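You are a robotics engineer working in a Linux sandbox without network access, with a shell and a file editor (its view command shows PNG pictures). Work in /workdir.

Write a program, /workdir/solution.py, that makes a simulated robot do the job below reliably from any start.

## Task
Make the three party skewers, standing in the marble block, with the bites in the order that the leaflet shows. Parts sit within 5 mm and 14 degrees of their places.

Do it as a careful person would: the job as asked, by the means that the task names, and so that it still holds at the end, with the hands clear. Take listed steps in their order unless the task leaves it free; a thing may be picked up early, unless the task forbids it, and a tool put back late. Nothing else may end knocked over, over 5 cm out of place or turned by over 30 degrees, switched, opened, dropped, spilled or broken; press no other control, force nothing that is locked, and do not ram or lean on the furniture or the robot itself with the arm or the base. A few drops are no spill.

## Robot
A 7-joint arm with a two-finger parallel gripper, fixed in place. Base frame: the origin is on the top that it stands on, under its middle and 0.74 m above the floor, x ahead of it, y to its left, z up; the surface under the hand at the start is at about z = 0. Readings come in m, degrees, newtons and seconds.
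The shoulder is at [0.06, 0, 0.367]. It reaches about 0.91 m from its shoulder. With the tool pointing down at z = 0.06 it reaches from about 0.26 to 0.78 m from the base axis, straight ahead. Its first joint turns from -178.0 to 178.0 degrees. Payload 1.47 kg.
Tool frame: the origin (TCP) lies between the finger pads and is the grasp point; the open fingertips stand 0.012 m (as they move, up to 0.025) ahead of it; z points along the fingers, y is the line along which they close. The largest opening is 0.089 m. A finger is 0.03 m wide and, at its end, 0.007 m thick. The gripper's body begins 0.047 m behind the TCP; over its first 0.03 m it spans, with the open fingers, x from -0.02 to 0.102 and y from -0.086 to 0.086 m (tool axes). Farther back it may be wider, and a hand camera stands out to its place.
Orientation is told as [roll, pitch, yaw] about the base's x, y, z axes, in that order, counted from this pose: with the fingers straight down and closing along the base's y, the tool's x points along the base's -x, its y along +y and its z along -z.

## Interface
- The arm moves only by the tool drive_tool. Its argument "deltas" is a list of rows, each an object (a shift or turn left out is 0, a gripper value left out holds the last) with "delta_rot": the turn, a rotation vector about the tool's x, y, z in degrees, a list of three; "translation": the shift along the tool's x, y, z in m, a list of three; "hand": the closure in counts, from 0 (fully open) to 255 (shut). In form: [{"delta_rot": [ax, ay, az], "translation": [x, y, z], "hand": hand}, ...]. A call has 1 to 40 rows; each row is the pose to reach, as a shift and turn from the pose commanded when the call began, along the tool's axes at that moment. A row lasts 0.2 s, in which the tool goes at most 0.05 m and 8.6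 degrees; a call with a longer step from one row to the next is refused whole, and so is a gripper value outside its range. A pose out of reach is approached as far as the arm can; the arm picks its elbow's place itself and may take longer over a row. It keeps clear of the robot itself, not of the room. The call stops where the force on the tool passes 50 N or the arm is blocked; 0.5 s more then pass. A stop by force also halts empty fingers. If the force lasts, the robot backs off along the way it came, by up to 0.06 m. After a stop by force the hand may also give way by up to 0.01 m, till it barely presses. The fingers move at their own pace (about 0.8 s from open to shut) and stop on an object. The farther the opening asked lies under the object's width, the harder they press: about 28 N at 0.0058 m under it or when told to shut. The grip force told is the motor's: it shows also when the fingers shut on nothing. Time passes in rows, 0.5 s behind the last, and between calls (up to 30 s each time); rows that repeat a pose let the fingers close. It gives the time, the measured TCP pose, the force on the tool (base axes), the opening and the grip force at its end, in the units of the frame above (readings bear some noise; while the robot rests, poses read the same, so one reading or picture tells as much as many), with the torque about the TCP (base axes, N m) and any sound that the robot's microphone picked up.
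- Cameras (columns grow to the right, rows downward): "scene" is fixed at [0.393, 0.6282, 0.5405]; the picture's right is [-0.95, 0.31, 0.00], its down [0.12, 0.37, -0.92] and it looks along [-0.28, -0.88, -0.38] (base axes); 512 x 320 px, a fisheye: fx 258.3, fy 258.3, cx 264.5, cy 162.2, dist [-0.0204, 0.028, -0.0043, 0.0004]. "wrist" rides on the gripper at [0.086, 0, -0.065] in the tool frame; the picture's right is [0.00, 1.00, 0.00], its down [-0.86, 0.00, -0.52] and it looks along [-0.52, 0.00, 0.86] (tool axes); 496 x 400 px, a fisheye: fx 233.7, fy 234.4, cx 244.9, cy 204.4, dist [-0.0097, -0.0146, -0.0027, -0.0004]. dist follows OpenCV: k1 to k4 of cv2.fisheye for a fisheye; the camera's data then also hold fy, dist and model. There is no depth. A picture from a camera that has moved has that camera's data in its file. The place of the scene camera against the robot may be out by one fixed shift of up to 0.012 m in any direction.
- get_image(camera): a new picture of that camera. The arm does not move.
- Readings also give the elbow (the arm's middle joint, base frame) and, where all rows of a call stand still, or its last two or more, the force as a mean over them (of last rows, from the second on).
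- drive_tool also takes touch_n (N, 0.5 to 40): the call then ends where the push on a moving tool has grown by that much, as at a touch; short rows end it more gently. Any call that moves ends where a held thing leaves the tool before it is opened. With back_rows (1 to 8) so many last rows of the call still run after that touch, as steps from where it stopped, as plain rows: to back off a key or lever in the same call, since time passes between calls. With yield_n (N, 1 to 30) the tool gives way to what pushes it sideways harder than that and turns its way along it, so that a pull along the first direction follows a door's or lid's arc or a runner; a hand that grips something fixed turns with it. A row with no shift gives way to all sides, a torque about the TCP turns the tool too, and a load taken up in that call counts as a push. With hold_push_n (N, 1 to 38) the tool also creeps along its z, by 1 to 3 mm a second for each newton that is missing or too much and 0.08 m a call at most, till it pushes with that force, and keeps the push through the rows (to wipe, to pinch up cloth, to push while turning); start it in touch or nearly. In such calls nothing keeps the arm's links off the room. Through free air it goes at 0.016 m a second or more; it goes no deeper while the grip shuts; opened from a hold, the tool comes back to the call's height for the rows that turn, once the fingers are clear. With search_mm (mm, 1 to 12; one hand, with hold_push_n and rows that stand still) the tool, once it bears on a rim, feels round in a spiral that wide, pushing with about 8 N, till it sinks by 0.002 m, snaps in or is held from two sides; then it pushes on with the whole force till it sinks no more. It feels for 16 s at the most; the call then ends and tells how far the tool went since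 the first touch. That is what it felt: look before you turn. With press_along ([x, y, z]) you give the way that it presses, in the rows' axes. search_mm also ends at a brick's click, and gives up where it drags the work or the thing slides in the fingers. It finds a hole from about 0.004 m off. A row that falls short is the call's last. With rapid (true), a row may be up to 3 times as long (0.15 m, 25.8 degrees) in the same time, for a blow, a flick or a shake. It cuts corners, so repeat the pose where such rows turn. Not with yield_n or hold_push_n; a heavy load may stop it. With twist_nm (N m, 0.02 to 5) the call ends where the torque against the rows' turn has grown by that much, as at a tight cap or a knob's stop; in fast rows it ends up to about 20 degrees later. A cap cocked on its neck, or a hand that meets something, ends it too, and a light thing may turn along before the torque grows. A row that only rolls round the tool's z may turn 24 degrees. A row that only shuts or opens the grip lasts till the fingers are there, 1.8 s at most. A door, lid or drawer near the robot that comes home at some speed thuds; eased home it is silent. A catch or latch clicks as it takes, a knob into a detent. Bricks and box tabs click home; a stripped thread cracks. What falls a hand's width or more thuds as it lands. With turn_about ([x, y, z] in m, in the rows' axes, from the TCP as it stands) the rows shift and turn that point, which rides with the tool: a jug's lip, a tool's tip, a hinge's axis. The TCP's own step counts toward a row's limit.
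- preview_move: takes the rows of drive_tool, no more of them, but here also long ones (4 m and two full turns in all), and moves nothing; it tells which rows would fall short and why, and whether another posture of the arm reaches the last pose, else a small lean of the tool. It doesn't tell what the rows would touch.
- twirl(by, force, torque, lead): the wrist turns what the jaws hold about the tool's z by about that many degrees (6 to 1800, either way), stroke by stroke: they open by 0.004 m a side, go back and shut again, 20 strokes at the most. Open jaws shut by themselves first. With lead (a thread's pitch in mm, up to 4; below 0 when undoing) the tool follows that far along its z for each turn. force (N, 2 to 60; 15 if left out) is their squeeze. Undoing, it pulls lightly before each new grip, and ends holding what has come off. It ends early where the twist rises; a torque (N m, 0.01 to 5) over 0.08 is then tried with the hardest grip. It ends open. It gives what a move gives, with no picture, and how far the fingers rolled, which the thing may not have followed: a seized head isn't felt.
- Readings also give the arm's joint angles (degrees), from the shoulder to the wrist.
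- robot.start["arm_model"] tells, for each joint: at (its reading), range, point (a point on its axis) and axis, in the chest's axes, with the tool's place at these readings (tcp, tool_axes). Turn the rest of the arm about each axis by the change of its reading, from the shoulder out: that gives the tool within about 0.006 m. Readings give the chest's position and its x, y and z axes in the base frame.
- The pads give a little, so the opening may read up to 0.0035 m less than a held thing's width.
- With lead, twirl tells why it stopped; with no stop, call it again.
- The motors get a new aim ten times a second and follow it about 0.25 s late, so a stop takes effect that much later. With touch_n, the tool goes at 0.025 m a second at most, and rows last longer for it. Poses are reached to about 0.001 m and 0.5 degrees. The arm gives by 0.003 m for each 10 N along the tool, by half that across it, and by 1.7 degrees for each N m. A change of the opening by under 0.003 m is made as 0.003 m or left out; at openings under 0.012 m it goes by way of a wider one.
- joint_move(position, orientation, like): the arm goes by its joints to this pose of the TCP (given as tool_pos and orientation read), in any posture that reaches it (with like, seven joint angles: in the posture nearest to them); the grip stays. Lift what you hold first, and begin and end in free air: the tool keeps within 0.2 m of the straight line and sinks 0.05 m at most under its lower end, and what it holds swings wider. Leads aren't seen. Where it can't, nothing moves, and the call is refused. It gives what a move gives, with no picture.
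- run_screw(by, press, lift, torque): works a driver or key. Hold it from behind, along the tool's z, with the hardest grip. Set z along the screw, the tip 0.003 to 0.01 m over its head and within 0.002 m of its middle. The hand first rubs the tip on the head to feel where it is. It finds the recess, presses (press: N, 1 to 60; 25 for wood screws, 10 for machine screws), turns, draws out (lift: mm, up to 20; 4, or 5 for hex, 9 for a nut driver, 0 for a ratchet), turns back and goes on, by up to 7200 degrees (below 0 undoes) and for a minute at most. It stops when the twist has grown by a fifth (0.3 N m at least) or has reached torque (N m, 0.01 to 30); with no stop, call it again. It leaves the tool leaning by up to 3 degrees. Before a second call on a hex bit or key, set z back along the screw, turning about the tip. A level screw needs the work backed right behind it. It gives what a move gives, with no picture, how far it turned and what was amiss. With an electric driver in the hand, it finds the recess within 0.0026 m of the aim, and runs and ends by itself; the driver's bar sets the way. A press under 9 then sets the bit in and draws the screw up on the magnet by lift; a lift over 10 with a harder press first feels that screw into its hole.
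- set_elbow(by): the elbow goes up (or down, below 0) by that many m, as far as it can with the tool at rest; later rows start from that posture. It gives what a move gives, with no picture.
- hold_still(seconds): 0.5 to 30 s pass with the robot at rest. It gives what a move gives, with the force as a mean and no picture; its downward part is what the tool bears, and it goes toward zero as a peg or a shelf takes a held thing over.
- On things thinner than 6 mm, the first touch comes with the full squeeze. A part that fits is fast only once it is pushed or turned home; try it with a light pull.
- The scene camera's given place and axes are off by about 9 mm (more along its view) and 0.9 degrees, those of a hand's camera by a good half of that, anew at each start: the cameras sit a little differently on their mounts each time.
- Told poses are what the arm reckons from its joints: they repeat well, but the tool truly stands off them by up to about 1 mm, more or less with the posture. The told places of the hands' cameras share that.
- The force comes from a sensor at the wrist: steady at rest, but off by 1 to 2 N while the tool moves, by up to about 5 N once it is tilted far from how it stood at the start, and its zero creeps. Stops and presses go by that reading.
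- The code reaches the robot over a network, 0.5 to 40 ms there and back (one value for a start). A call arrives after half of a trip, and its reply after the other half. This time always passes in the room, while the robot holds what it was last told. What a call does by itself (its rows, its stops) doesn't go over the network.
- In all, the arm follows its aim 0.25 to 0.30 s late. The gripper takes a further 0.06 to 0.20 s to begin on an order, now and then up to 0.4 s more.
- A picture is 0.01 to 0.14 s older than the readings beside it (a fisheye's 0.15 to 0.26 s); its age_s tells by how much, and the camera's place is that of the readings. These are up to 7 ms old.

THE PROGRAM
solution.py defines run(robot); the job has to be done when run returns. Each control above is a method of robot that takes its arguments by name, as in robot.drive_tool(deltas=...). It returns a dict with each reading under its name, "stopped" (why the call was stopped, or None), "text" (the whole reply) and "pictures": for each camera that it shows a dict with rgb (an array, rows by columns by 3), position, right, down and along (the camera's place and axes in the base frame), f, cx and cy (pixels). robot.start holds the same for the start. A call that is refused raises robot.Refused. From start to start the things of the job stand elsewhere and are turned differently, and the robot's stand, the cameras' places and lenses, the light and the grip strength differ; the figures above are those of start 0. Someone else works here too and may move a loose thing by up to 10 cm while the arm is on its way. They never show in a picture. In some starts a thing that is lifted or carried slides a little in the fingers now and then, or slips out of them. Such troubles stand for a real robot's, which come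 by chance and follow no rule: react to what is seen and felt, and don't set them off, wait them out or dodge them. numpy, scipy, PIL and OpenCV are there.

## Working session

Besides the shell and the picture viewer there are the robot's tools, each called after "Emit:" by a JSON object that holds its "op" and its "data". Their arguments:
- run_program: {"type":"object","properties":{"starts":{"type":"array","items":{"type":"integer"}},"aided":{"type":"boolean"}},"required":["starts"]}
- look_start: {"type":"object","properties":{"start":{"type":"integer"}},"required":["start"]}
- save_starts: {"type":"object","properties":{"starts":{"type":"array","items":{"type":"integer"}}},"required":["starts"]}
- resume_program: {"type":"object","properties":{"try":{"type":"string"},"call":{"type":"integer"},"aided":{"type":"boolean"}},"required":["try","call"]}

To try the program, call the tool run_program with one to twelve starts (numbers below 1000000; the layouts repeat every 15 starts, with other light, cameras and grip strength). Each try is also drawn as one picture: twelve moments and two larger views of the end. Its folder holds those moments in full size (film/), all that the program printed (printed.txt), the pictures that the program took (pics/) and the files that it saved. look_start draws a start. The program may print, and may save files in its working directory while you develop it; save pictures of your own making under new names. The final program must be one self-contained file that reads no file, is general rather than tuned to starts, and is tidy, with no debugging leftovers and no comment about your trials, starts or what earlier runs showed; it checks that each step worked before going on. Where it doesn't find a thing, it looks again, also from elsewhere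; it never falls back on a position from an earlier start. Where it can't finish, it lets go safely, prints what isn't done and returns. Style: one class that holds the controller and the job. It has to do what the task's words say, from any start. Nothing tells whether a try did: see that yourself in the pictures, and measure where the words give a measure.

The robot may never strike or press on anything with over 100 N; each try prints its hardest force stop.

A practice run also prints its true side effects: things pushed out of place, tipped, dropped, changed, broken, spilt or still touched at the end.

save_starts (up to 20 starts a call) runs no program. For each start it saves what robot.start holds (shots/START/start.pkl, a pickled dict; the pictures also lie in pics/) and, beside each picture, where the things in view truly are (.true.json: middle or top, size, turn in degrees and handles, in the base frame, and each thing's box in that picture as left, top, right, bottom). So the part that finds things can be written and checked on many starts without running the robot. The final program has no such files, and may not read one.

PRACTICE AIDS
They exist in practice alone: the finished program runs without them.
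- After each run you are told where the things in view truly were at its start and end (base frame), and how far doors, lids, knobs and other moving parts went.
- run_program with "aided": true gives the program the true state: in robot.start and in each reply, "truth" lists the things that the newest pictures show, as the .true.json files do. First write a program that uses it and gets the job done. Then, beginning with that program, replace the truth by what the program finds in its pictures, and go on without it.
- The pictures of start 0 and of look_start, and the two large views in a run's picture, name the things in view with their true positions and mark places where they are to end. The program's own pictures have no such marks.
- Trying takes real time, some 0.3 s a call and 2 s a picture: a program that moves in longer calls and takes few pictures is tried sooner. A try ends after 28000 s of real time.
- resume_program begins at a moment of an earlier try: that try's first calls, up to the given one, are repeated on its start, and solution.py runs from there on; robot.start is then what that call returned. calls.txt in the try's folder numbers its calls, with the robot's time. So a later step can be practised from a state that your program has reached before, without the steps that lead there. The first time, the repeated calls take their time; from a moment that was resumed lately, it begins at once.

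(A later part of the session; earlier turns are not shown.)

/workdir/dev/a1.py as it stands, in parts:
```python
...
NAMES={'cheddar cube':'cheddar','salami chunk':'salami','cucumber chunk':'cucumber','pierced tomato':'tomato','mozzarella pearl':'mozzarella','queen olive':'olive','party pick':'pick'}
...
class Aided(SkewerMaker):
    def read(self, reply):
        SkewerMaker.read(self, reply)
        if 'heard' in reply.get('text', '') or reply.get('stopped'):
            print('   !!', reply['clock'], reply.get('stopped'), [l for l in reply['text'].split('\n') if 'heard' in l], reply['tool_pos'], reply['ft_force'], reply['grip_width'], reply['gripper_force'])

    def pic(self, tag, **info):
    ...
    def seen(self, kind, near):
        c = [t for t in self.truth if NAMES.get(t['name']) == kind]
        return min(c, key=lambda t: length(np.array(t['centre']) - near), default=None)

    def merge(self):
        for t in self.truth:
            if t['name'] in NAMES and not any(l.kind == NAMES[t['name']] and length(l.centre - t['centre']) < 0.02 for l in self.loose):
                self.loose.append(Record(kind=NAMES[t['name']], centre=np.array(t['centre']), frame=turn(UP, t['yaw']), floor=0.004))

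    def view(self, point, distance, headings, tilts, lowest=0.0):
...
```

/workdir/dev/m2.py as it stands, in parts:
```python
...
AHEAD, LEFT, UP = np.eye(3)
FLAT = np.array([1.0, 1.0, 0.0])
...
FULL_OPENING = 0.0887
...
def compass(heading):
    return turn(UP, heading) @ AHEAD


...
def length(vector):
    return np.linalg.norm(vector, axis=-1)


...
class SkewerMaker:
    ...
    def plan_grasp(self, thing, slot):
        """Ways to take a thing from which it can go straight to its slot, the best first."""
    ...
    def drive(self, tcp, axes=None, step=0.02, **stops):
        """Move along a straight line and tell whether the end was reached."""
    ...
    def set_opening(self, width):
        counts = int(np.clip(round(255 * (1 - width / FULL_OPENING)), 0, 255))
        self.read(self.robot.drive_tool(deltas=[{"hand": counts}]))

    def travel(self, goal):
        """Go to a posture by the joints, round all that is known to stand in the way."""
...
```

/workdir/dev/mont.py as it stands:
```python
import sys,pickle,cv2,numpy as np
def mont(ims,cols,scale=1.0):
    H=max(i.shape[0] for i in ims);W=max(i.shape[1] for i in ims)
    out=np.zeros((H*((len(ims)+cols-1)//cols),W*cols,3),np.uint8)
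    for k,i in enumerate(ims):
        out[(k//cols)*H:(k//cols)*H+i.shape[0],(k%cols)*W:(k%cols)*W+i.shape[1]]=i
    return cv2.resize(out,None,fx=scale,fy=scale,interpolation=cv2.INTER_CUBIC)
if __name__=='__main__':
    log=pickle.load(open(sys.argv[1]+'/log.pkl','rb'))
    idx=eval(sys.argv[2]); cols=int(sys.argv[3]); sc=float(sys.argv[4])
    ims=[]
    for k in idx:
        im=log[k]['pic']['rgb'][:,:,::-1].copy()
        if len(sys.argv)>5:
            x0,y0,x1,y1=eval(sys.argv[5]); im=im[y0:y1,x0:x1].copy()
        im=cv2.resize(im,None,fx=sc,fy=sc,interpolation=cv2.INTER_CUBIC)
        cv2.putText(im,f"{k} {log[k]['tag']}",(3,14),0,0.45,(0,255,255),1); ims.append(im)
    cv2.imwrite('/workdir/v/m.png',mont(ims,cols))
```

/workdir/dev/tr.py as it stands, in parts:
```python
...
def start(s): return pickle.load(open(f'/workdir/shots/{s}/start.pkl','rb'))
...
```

```bash
cd /workdir; grep -B5 -A6 "MOVED" runs/012_start{19,2,33,8}/printed.txt -h | cut -c1-190; sed -n 1,40p runs/012_start6/calls.txt | cut -c1-150
```

```text
   down t 186.2 true-believed world [ 0.5 -0.4 -0.6] tool [0.6 0.5 0.3] tilt 0 yaw -73.0 w 0.0227 3.2 z 0.058
   done (array([ 0.5,  0.1, 58. ]), 0, 0)
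mozzarella 0 [ 0.606 -0.273  0.015] tilt 30 cost 3.6 J [-12.  51.  -3.  84. -34.  56. 123.]
   J err [ 0.1  0.  -0.1 -0.2  0.   0.3 -0. ] pos err [-0.   0.2  0.6]
   J [-14.  57.  -5.  84. -34.  50. 123.] pos err [-0.4  0.   0.7]
   MOVED LATE {'name': 'mozzarella pearl', 'centre': [0.679, -0.279, 0.015], 'size': [0.028, 0.028, 0.022], 'yaw': -42.0, 'tilt': 0, 'foot_top_z': [0.004, 0.026]}
mozzarella 0 [ 0.679 -0.279  0.015] tilt 30 cost 5.8 J [-11.  68.  -3.  52. -29.  69. 116.]
   J err [ 0.6 -0.3 -1.2  0.7  1.  -0.6 -0.2] pos err [-0.2  0.1  0.4]
   J [-13.  73.  -5.  52. -28.  63. 115.] pos err [-0.3 -0.3  0.8]
   GRIP mozzarella 0.025 0.0256 1.7 1.5
   GRIP mozzarella 0.0242 0.0256 2.5 2.0
   grip t 209.8 true-believed world [ 0.2  0.2 -0.9] tool [-0.7 -0.1  0.6] tilt 0 yaw -42.0 w 0.0256 2.0 z 0.015
--
   down t 270.5 true-believed world [-0.5 -0.3 -0.1] tool [0.5 0.1 0.4] tilt 0 yaw -110.0 w 0.0288 3.2 z 0.076
   done (array([-0.5, -0.7, 76. ]), 0, 14)
tomato 0 [ 0.609 -0.149  0.016] tilt 30 cost 1.8 J [ -1.  49.  -2.  87. -30.  60. 132.]
   J err [ 1.6  0.1 -2.   0.1  1.7 -0.5 -0.9] pos err [ 0.  -0.2 -0.3]
   J [ -1.  54.  -6.  89. -29.  53. 132.] pos err [ 0.2 -0.   0.2]
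   MOVED LATE {'name': 'pierced tomato', 'centre': [0.642, -0.237, 0.016], 'size': [0.028, 0.028, 0.023], 'yaw': -41.0, 'tilt': 0, 'foot_top_z': [0.004, 0.027]}
tomato 0 [ 0.642 -0.237  0.016] tilt 30 cost 3.3 J [ -8.  45.  -5.  98. -44.  37. 110.]
   J err [-1.  -0.1  1.2  0.  -1.2  0.4  0.6] pos err [-0.4  0.  -0.5]
   J [-11.  53.  -6.  92. -46.  33. 111.] pos err [ 0.2 -0.5 -0.6]
   GRIP tomato 0.025 0.0265 3.7 3.4
   grip t 288.2 true-believed world [-0.1 -0.2  0.4] tool [ 0.4  0.1 -0.2] tilt 0 yaw -41.0 w 0.0265 3.4 z 0.016
   lift t 290.0 true-believed world [ 0.1 -0.6 -0.3] tool [ 0.4 -0.1  0.6] tilt 0 yaw -41.0 w 0.0265 3.6 z 0.068
--
   in t 388.0 true-believed world [ 0.1  0.1 -0.4] tool [ 0.3 -0.2  0.4] tilt 0 yaw -142.0 w 0.0266 2.7 z 0.126
   down t 389.6 true-believed world [-0.   0.1  0.1] tool [-0.1 -0.  -0. ] tilt 0 yaw -142.0 w 0.0266 2.7 z 0.112
   done (array([  0.,   0., 112.]), 0, -1)
olive 2 [ 0.313 -0.158  0.015] tilt 30 cost 2.8 J [ -53.   16.    2.  145.   35.   44. -157.]
   J err [ 2.4  0.2 -2.5 -0.1  1.   0.5 -0.9] pos err [-0.4  0.  -0.6]
   MOVED {'name': 'queen olive', 'centre': [0.318, -0.068, 0.015], 'size': [0.021, 0.021, 0.021], 'yaw': -135.0, 'tilt': 0, 'foot_top_z': [0.004, 0.025]} [ 0.313 -0.158  0.015]
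olive 2 [ 0.318 -0.068  0.015] tilt 30 cost 3.8 J [ -34.   15.    2.  147.   28.   45. -162.]
   J err [-0.1 -0.1  0.2  0.2  0.1 -0.2 -0.2] pos err [-0.5  0.8 -0.4]
   MOVED {'name': 'queen olive', 'centre': [0.318, -0.062, 0.015], 'size': [0.021, 0.021, 0.021], 'yaw': -135.0, 'tilt': 0, 'foot_top_z': [0.004, 0.025]} [ 0.318 -0.068  0.015]
olive 2 [ 0.318 -0.062  0.015] tilt 30 cost 3.8 J [ -33.   14.    2.  147.   29.   45. -162.]
   J err [-0.7  0.   0.7  0.1 -0.1 -0.2  0. ] pos err [ 0.  -0.1 -0.2]
   J [ -33.   23.    7.  149.   36.   34. -167.] pos err [-0.5 -0.4 -0.2]
   GRIP olive 0.0188 0.0187 16.6 0.0
   grip t 408.4 true-believed world [ 1.4 -1.6  0.3] tool [-1.5  0.9 -1.2] tilt 0 yaw -143.0 w 0.0187 0.0 z 0.015
   !! 409.1 stopped in row 1: the held thing left the tool; the commanded pose is now the measured one [] [0.3191, -0.0695, 0.0422] [0.0, 0.0, -0.7] 0.0187 0.0
--
   down t 117.3 true-believed world [ 0.3 -0.3  0. ] tool [ 0.4 -0.   0.2] tilt 1 yaw -68.0 w 0.0312 2.8 z 0.056
   done (array([-0.6, -0.1, 56. ]), 0, -44)
salami 1 [0.207 0.351 0.012] tilt 30 cost 4.5 J [  49.   24.    2.  131.   35.   47. -149.]
   J err [-0.4 -0.1  0.4  0.2 -0.1 -0.3  0. ] pos err [-0.3  0.2  0.2]
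   J [  50.   32.    5.  132.   41.   38. -153.] pos err [-0.  -0.3 -0.6]
   MOVED LATE {'name': 'salami chunk', 'centre': [0.251, 0.381, 0.012], 'size': [0.03, 0.03, 0.016], 'yaw': -83.0, 'tilt': 0, 'foot_top_z': [0.004, 0.02]}
salami 1 [0.251 0.381 0.012] tilt 30 cost 6.5 J [  44.   23.    4.  134.   52.   37. -140.]
   J err [-0.1  0.1 -0.1 -0.1  0.3  0.2 -0.3] pos err [ 0.1 -0.2 -0.4]
   J [  45.   33.    9.  131.   60.   30. -145.] pos err [-0.  -0.4 -0.2]
   GRIP salami 0.0284 0.03 2.7 2.7
   grip t 139.6 true-believed world [0.2 0.3 0.1] tool [ 0.1  0.4 -0.1] tilt 0 yaw -83.0 w 0.03 2.7 z 0.012
   lift t 141.4 true-believed world [-1.  -0.3  0.3] tool [ 0.7 -0.8  0. ] tilt 0 yaw -83.0 w 0.03 2.2 z 0.064
1 1.6 s drive_tool
2 3.3 s joint_move
3 4.3 s hold_still
4 4.3 s get_image
5 6.6 s joint_move
6 7.7 s hold_still
7 7.7 s get_image
8 10.9 s joint_move
9 11.9 s hold_still
10 11.9 s get_image
11 16.1 s joint_move
12 17.2 s hold_still
13 17.2 s get_image
14 19.0 s joint_move
15 20.0 s hold_still
16 20.1 s get_image
17 21.7 s joint_move
18 22.7 s hold_still
19 22.7 s get_image
20 26.3 s joint_move
21 29.8 s joint_move
22 30.8 s hold_still
23 30.8 s get_image
24 32.9 s joint_move
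25 34.0 s hold_still
26 34.0 s get_image
27 36.8 s joint_move
28 37.8 s hold_still
29 37.9 s get_image
30 39.4 s drive_tool
31 40.8 s joint_move
32 42.2 s joint_move
33 42.3 s get_image
34 43.4 s drive_tool
35 45.1 s drive_tool
36 45.2 s get_image
37 46.3 s drive_tool
38 47.4 s hold_still
39 47.4 s get_image
40 48.9 s drive_tool
```

```bash
cd /workdir; cat > dev/a2.py <<'E'

class Test(Aided):
    def job(self):
        self.log = []
        self.truth = self.robot.start['truth']; self.merge()
        b = [t for t in self.truth if t['name'] == 'marble block'][0]
        self.block = Record(centre=np.array(b['centre']) * FLAT, heading=b['yaw'])
        self.drive(self.aim * FLAT + UP * 0.33)
        self.view(self.block.centre, 0.4, b['yaw'] + np.array([90, -90, 75, -75, 105, -105]), (20,), 0.32); self.pic('over'); self.merge()
        h = np.round(np.median([t['yaw'] for t in self.truth if t['name'] in NAMES]) / 45) * 45
        self.leaflet = Record(foot=self.block.centre + compass(h + 90) * 0.18, heading=h)
        self.skewers = [[], [], []]
        for kind, width, n in (('cucumber', 0.0304, 1), ('olive', 0.0188, 1), ('mozzarella', 0.0245, 1), ('cucumber', 0.0304, 5), ('olive', 0.0188, 5)):
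            thing = min((t for t in self.loose if t.kind == kind), key=lambda t: length(t.centre - self.block.centre))
            plan = self.plan_grasp(thing, 1)[0]
            self.set_opening(plan.opening); self.travel(plan.joints)
            goal = thing.centre - plan.axes @ plan.grip
            self.drive(goal + plan.rise * 0.4); self.drive(goal, step=0.006, touch_n=4); self.pic('at')
            out = []
            for k in range(22):
                c = int(round(255 * (1 - width / FULL_OPENING))); t0 = self.reply['clock']
                self.read(self.robot.drive_tool(deltas=[{'hand': c}] * n)); a = (round(self.reply['clock'] - t0, 1), self.opening, self.reply['gripper_force'])
                self.read(self.robot.hold_still(seconds=0.5)); out.append('%s %s %s>%s %s' % (a + (self.opening, self.reply['gripper_force'])))
                self.set_opening(plan.opening)
            print(kind, n, ' | '.join(out)); self.pic('after')
            self.drive(goal + plan.rise); self.loose = [t for t in self.loose if t is not thing]

def run(robot):
    m = Test(robot)
    try: m.job()
    finally: pickle.dump(m.log, open('log.pkl', 'wb'))
E
cat dev/m2.py dev/a1.py dev/a2.py > solution.py
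```

```text
(no output)
```

Emit:
{"op": "run_program", "data": {"starts": [31], "aided": true}}

```text
start 31: the program ran to its end; ended at 456 s after 375 calls; force stops 0; side effects: none; picture: runs/013_start31/film.png
truly, at the start (base frame, m): marble block middle [0.276, -0.136, 0.016], turned -106.0 degrees; party pick middle [0.369, 0.192, 0.074], turned -85.0 degrees; cucumber chunk middle [0.204, 0.119, 0.012], turned -85.0 degrees; mozzarella pearl middle [0.237, -0.424, 0.015], turned -93.0 degrees; pierced tomato middle [0.233, -0.49, 0.016], turned -93.0 degrees; queen olive middle [0.241, -0.358, 0.015], turned -93.0 degrees; party pick middle [0.374, 0.132, 0.074], turned -85.0 degrees; salami chunk middle [0.21, 0.053, 0.012], turned -85.0 degrees; cheddar cube middle [0.199, 0.184, 0.014], turned -85.0 degrees; cucumber chunk middle [0.294, 0.06, 0.012], turned -85.0 degrees; pierced tomato middle [0.331, -0.364, 0.016], turned -93.0 degrees; party pick middle [0.379, 0.072, 0.074], turned -85.0 degrees; cheddar cube middle [0.289, 0.125, 0.014], turned -85.0 degrees; salami chunk middle [0.284, 0.191, 0.012], turned -85.0 degrees; mozzarella pearl middle [0.323, -0.495, 0.015], turned -93.0 degrees; queen olive middle [0.327, -0.429, 0.015], turned -93.0 degrees
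truly, at the end (base frame, m): marble block middle [0.276, -0.136, 0.016], turned -106.0 degrees; party pick middle [0.369, 0.192, 0.074], turned -85.0 degrees; cucumber chunk middle [0.168, 0.066, 0.012], turned -88.0 degrees; mozzarella pearl middle [0.238, -0.423, 0.015], turned -93.0 degrees; pierced tomato middle [0.233, -0.49, 0.016], turned -93.0 degrees; queen olive middle [0.241, -0.358, 0.015], turned -95.0 degrees; party pick middle [0.374, 0.132, 0.074], turned -85.0 degrees; salami chunk middle [0.21, 0.053, 0.012], turned -85.0 degrees; cheddar cube middle [0.199, 0.184, 0.014], turned -85.0 degrees; cucumber chunk middle [0.294, 0.059, 0.012], turned -86.0 degrees; pierced tomato middle [0.331, -0.364, 0.016], turned -93.0 degrees; party pick middle [0.378, 0.072, 0.074], turned -85.0 degrees; cheddar cube middle [0.289, 0.125, 0.014], turned -85.0 degrees; salami chunk middle [0.284, 0.191, 0.012], turned -85.0 degrees; mozzarella pearl middle [0.323, -0.495, 0.015], turned -93.0 degrees; queen olive middle [0.326, -0.432, 0.015], turned -87.0 degrees
0192 1.4>0.0192 0.7 | 1.0 0.0196 0.7>0.0196 0.5 | 1.2 0.0192 1.5>0.0192 1.5 | 0.9 0.0192 1.0>0.0192 1.0 | 1.1 0.0196 0.7>0.0196 0.6 | 1.1 0.0192 1.3>0.0192 1.4 | 1.0 0.0192 1.0>0.0192 0.4 | 1.2 0.0196 0.4>0.0196 0.9 | 0.9 0.0192 2.0>0.0192 1.6 | 0.9 0.0192 0.8>0.0192 0.4 | 1.1 0.0196 0.1>0.0196 0.7 | 1.2 0.0192 1.2>0.0192 1.8 | 1.2 0.0192 0.5>0.0192 0.9 | 0.9 0.0196 0.9>0.0196 0.8 | 1.1 0.0192 1.9>0.0192 1.6 | 1.1 0.0192 0.7>0.0192 0.1 | 1.0 0.0196 0.6>0.0196 1.0
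mozzarella 1 1.2 0.0264 4.8>0.0264 4.2 | 1.9 0.0264 5.9>0.0264 6.0 | 1.0 0.026 9.7>0.0264 6.2 | 1.0 0.026 7.2>0.0264 6.0 | 1.6 0.0264 4.2>0.0264 5.4 | 1.9 0.0264 5.9>0.0264 6.0 | 1.2 0.0264 6.3>0.0264 5.5 | 1.7 0.0264 5.8>0.0264 5.5 | 1.6 0.0264 3.7>0.0264 4.2 | 1.3 0.0264 4.9>0.0264 5.8 | 1.4 0.0264 5.2>0.0264 5.2 | 1.4 0.0264 5.6>0.0264 6.2 | 1.2 0.0264 5.4>0.0264 5.8 | 1.6 0.0264 5.8>0.0264 5.5 | 1.2 0.026 10.8>0.0264 6.1 | 1.1 0.026 9.9>0.0264 5.8 | 1.7 0.0264 5.8>0.0264 5.6 | 1.8 0.0264 6.2>0.0264 6.4 | 1.2 0.0264 5.6>0.0264 5.6 | 1.0 0.026 9.7>0.0264 4.7 | 1.6 0.0264 6.0>0.0264 6.3 | 1.7 0.0264 4.6>0.0264 4.7
cucumber 5 2.0 0.0307 0.0>0.0307 0.1 | 2.0 0.0307 0.0>0.0307 0.1 | 2.0 0.0307 0.1>0.0307 0.0 | 1.9 0.0307 0.0>0.0307 0.2 | 1.9 0.0307 0.1>0.0307 0.1 | 1.9 0.0307 0.1>0.0307 0.0 | 2.0 0.0307 0.1>0.0307 0.0 | 2.0 0.0307 0.1>0.0307 0.0 | 1.8 0.0307 0.0>0.0307 0.1 | 1.9 0.0307 0.0>0.0307 0.0 | 1.9 0.0307 0.0>0.0307 0.0 | 2.0 0.0307 0.0>0.0307 0.1 | 2.0 0.0307 0.1>0.0307 0.0 | 2.0 0.0307 0.1>0.0307 0.1 | 1.9 0.0307 0.0>0.0307 0.0 | 1.9 0.0307 0.1>0.0307 0.1 | 1.9 0.0307 0.0>0.0307 0.0 | 2.0 0.0307 0.1>0.0307 0.1 | 2.0 0.0307 0.1>0.0307 0.0 | 2.0 0.0307 0.1>0.0307 0.1 | 1.7 0.0307 0.0>0.0307 0.1 | 1.9 0.0307 0.1>0.0307 0.0
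   !! 376.0 stopped in row 5: the held thing left the tool; the commanded pose is now the measured one [] [0.3258, -0.4327, 0.0354] [-0.8, -0.8, -0.2] 0.0192 0.0
olive 5 1.8 0.0196 1.5>0.0196 1.5 | 1.9 0.0196 3.1>0.0196 2.4 | 1.9 0.0192 0.0>0.0192 0.0 | 1.9 0.0192 0.0>0.0192 0.0 | 1.9 0.0192 0.0>0.0192 0.1 | 1.8 0.0192 0.0>0.0192 0.1 | 1.8 0.0192 0.1>0.0192 0.1 | 1.9 0.0192 0.0>0.0192 0.1 | 1.9 0.0192 0.0>0.0192 0.0 | 1.9 0.0192 0.1>0.0192 0.2 | 2.0 0.0192 0.2>0.0192 0.0 | 2.0 0.0192 0.1>0.0192 0.0 | 2.0 0.0192 0.0>0.0192 0.2 | 1.9 0.0192 0.1>0.0192 0.1 | 1.7 0.0192 0.1>0.0192 0.1 | 1.9 0.0192 0.1>0.0192 0.1 | 2.0 0.0192 0.0>0.0192 0.2 | 2.0 0.0192 0.0>0.0192 0.1 | 1.9 0.0192 0.1>0.0192 0.0 | 1.9 0.0192 0.0>0.0192 0.1 | 1.9 0.0192 0.1>0.0192 0.0 | 1.9 0.0192 0.0>0.0192 0.0
```

```bash
cd /workdir; cat $(ls -d runs/* | tail -1)/printed.txt
```

```text
cucumber 1 1.1 0.0312 2.8>0.0312 2.6 | 1.0 0.0312 2.8>0.0312 2.7 | 1.2 0.0312 2.7>0.0312 2.4 | 0.9 0.0312 2.8>0.0312 2.5 | 1.1 0.0312 2.2>0.0312 2.9 | 1.1 0.0312 3.0>0.0312 2.8 | 1.2 0.0312 2.3>0.0312 3.0 | 1.2 0.0312 2.6>0.0312 3.1 | 0.9 0.0312 2.7>0.0312 2.7 | 1.1 0.0312 2.9>0.0312 3.2 | 1.1 0.0312 3.0>0.0312 3.2 | 1.2 0.0312 2.6>0.0312 2.2 | 1.2 0.0312 2.9>0.0312 1.8 | 1.2 0.0312 2.1>0.0312 3.1 | 1.1 0.0312 3.3>0.0312 3.1 | 1.1 0.0312 2.7>0.0312 2.3 | 1.1 0.0312 3.1>0.0312 2.8 | 1.1 0.0312 3.2>0.0312 2.8 | 1.2 0.0312 3.0>0.0312 2.5 | 1.0 0.0312 2.4>0.0312 3.1 | 1.1 0.0312 3.1>0.0312 2.9 | 1.1 0.0312 2.7>0.0312 3.0
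   !! 107.8 stopped in row 1: the held thing left the tool; the commanded pose is now the measured one [] [0.2389, -0.3605, 0.0355] [-0.5, -0.3, 0.5] 0.0192 0.1
olive 1 1.0 0.0196 1.2>0.0196 1.1 | 1.1 0.0196 2.0>0.0196 2.3 | 1.1 0.0196 2.9>0.0196 2.4 | 1.8 0.0192 0.1>0.0196 0.0 | 1.1 0.0192 1.7>0.0192 1.7 | 1.2 0.0192 1.4>0.0192 0.7 | 1.0 0.0196 0.7>0.0196 0.5 | 1.2 0.0192 1.5>0.0192 1.5 | 0.9 0.0192 1.0>0.0192 1.0 | 1.1 0.0196 0.7>0.0196 0.6 | 1.1 0.0192 1.3>0.0192 1.4 | 1.0 0.0192 1.0>0.0192 0.4 | 1.2 0.0196 0.4>0.0196 0.9 | 0.9 0.0192 2.0>0.0192 1.6 | 0.9 0.0192 0.8>0.0192 0.4 | 1.1 0.0196 0.1>0.0196 0.7 | 1.2 0.0192 1.2>0.0192 1.8 | 1.2 0.0192 0.5>0.0192 0.9 | 0.9 0.0196 0.9>0.0196 0.8 | 1.1 0.0192 1.9>0.0192 1.6 | 1.1 0.0192 0.7>0.0192 0.1 | 1.0 0.0196 0.6>0.0196 1.0
mozzarella 1 1.2 0.0264 4.8>0.0264 4.2 | 1.9 0.0264 5.9>0.0264 6.0 | 1.0 0.026 9.7>0.0264 6.2 | 1.0 0.026 7.2>0.0264 6.0 | 1.6 0.0264 4.2>0.0264 5.4 | 1.9 0.0264 5.9>0.0264 6.0 | 1.2 0.0264 6.3>0.0264 5.5 | 1.7 0.0264 5.8>0.0264 5.5 | 1.6 0.0264 3.7>0.0264 4.2 | 1.3 0.0264 4.9>0.0264 5.8 | 1.4 0.0264 5.2>0.0264 5.2 | 1.4 0.0264 5.6>0.0264 6.2 | 1.2 0.0264 5.4>0.0264 5.8 | 1.6 0.0264 5.8>0.0264 5.5 | 1.2 0.026 10.8>0.0264 6.1 | 1.1 0.026 9.9>0.0264 5.8 | 1.7 0.0264 5.8>0.0264 5.6 | 1.8 0.0264 6.2>0.0264 6.4 | 1.2 0.0264 5.6>0.0264 5.6 | 1.0 0.026 9.7>0.0264 4.7 | 1.6 0.0264 6.0>0.0264 6.3 | 1.7 0.0264 4.6>0.0264 4.7
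cucumber 5 2.0 0.0307 0.0>0.0307 0.1 | 2.0 0.0307 0.0>0.0307 0.1 | 2.0 0.0307 0.1>0.0307 0.0 | 1.9 0.0307 0.0>0.0307 0.2 | 1.9 0.0307 0.1>0.0307 0.1 | 1.9 0.0307 0.1>0.0307 0.0 | 2.0 0.0307 0.1>0.0307 0.0 | 2.0 0.0307 0.1>0.0307 0.0 | 1.8 0.0307 0.0>0.0307 0.1 | 1.9 0.0307 0.0>0.0307 0.0 | 1.9 0.0307 0.0>0.0307 0.0 | 2.0 0.0307 0.0>0.0307 0.1 | 2.0 0.0307 0.1>0.0307 0.0 | 2.0 0.0307 0.1>0.0307 0.1 | 1.9 0.0307 0.0>0.0307 0.0 | 1.9 0.0307 0.1>0.0307 0.1 | 1.9 0.0307 0.0>0.0307 0.0 | 2.0 0.0307 0.1>0.0307 0.1 | 2.0 0.0307 0.1>0.0307 0.0 | 2.0 0.0307 0.1>0.0307 0.1 | 1.7 0.0307 0.0>0.0307 0.1 | 1.9 0.0307 0.1>0.0307 0.0
   !! 376.0 stopped in row 5: the held thing left the tool; the commanded pose is now the measured one [] [0.3258, -0.4327, 0.0354] [-0.8, -0.8, -0.2] 0.0192 0.0
olive 5 1.8 0.0196 1.5>0.0196 1.5 | 1.9 0.0196 3.1>0.0196 2.4 | 1.9 0.0192 0.0>0.0192 0.0 | 1.9 0.0192 0.0>0.0192 0.0 | 1.9 0.0192 0.0>0.0192 0.1 | 1.8 0.0192 0.0>0.0192 0.1 | 1.8 0.0192 0.1>0.0192 0.1 | 1.9 0.0192 0.0>0.0192 0.1 | 1.9 0.0192 0.0>0.0192 0.0 | 1.9 0.0192 0.1>0.0192 0.2 | 2.0 0.0192 0.2>0.0192 0.0 | 2.0 0.0192 0.1>0.0192 0.0 | 2.0 0.0192 0.0>0.0192 0.2 | 1.9 0.0192 0.1>0.0192 0.1 | 1.7 0.0192 0.1>0.0192 0.1 | 1.9 0.0192 0.1>0.0192 0.1 | 2.0 0.0192 0.0>0.0192 0.2 | 2.0 0.0192 0.0>0.0192 0.1 | 1.9 0.0192 0.1>0.0192 0.0 | 1.9 0.0192 0.0>0.0192 0.1 | 1.9 0.0192 0.1>0.0192 0.0 | 1.9 0.0192 0.0>0.0192 0.0
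```

```bash
cd /workdir; python3 dev/mont.py runs/013_start31 "[1,3,5,9,2,4,6,10]" 4 4 "(190,215,300,315)"; python3 - <<'E'
import cv2,numpy as np
im=cv2.imread('/workdir/v/m.png'); cv2.imwrite('/workdir/v/m.png',(255*(im/255.)**0.6).astype(np.uint8))
E
```

```text
(no output)
```

View /workdir/v/m.png

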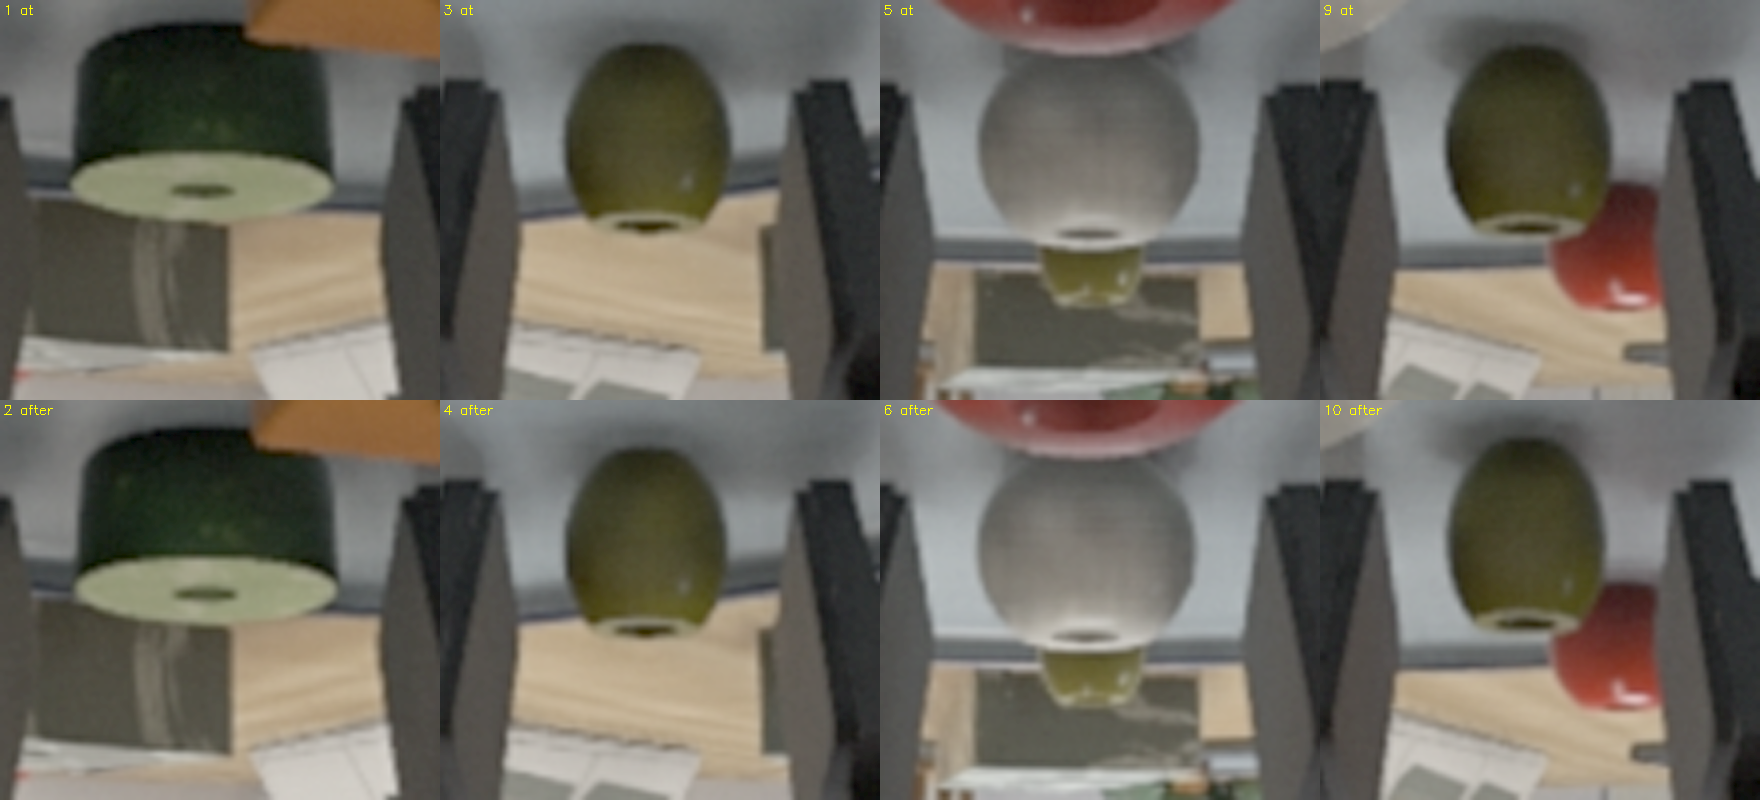

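```bash
cd /workdir; cat > dev/a2.py <<'E'

class Test(Aided):
    def job(self):
        self.log = []
        self.truth = self.robot.start['truth']; self.merge()
        b = [t for t in self.truth if t['name'] == 'marble block'][0]
        self.block = Record(centre=np.array(b['centre']) * FLAT, heading=b['yaw'])
        self.drive(self.aim * FLAT + UP * 0.33)
        self.view(self.block.centre, 0.4, b['yaw'] + np.array([90, -90, 75, -75, 105, -105]), (20,), 0.32); self.pic('over'); self.merge()
        h = np.round(np.median([t['yaw'] for t in self.truth if t['name'] in NAMES]) / 45) * 45
        self.leaflet = Record(foot=self.block.centre + compass(h + 90) * 0.18, heading=h)
        self.skewers = [[], [], []]
        W = dict(cucumber=0.0304, cheddar=0.0215, mozzarella=0.0250, tomato=0.0250, olive=0.0188)
        C = lambda w: int(round(255 * (1 - w / FULL_OPENING)))
        flip = int(self.robot.start['tool_pos'][0] * 1e4) % 2
        for kind in W:
          for method in ('AB', 'BA')[flip]:
            width = W[kind]
            thing = min((t for t in self.loose if t.kind == kind), key=lambda t: length(t.centre - self.block.centre))
            self.loose = [t for t in self.loose if t is not thing]
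            plans = self.plan_grasp(thing, 1)
            if not plans: continue
            plan = plans[0]
            self.set_opening(plan.opening); self.travel(plan.joints)
            goal = thing.centre - plan.axes @ plan.grip
            self.drive(goal + plan.rise * 0.4); self.drive(goal, step=0.006, touch_n=4); self.pic('at')
            if length(self.seen(kind, thing.centre)['centre'] - thing.centre) > 0.003: self.drive(goal + plan.rise); continue
            out = []
            for k in range(10):
                if method == 'B': self.set_opening(width + 0.0036)
                t0 = self.reply['clock']
                self.read(self.robot.drive_tool(deltas=[{'hand': C(width)}])); a = (round(self.reply['clock'] - t0, 1), self.opening * 1000, self.reply['gripper_force'])
                self.read(self.robot.hold_still(seconds=0.5)); out.append('%s %.1f %s>%.1f %s' % (a + (self.opening * 1000, self.reply['gripper_force'])))
                self.set_opening(plan.opening)
            print('RES', kind, method, plan.tilt, ' | '.join(out))
            if not self.drive(goal + plan.rise): self.drive(goal + plan.rise)

def run(robot):
    m = Test(robot)
    try: m.job()
    finally: pickle.dump(m.log, open('log.pkl', 'wb'))
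E
cat dev/m2.py dev/a1.py dev/a2.py > solution.py
```

```text
(no output)
```

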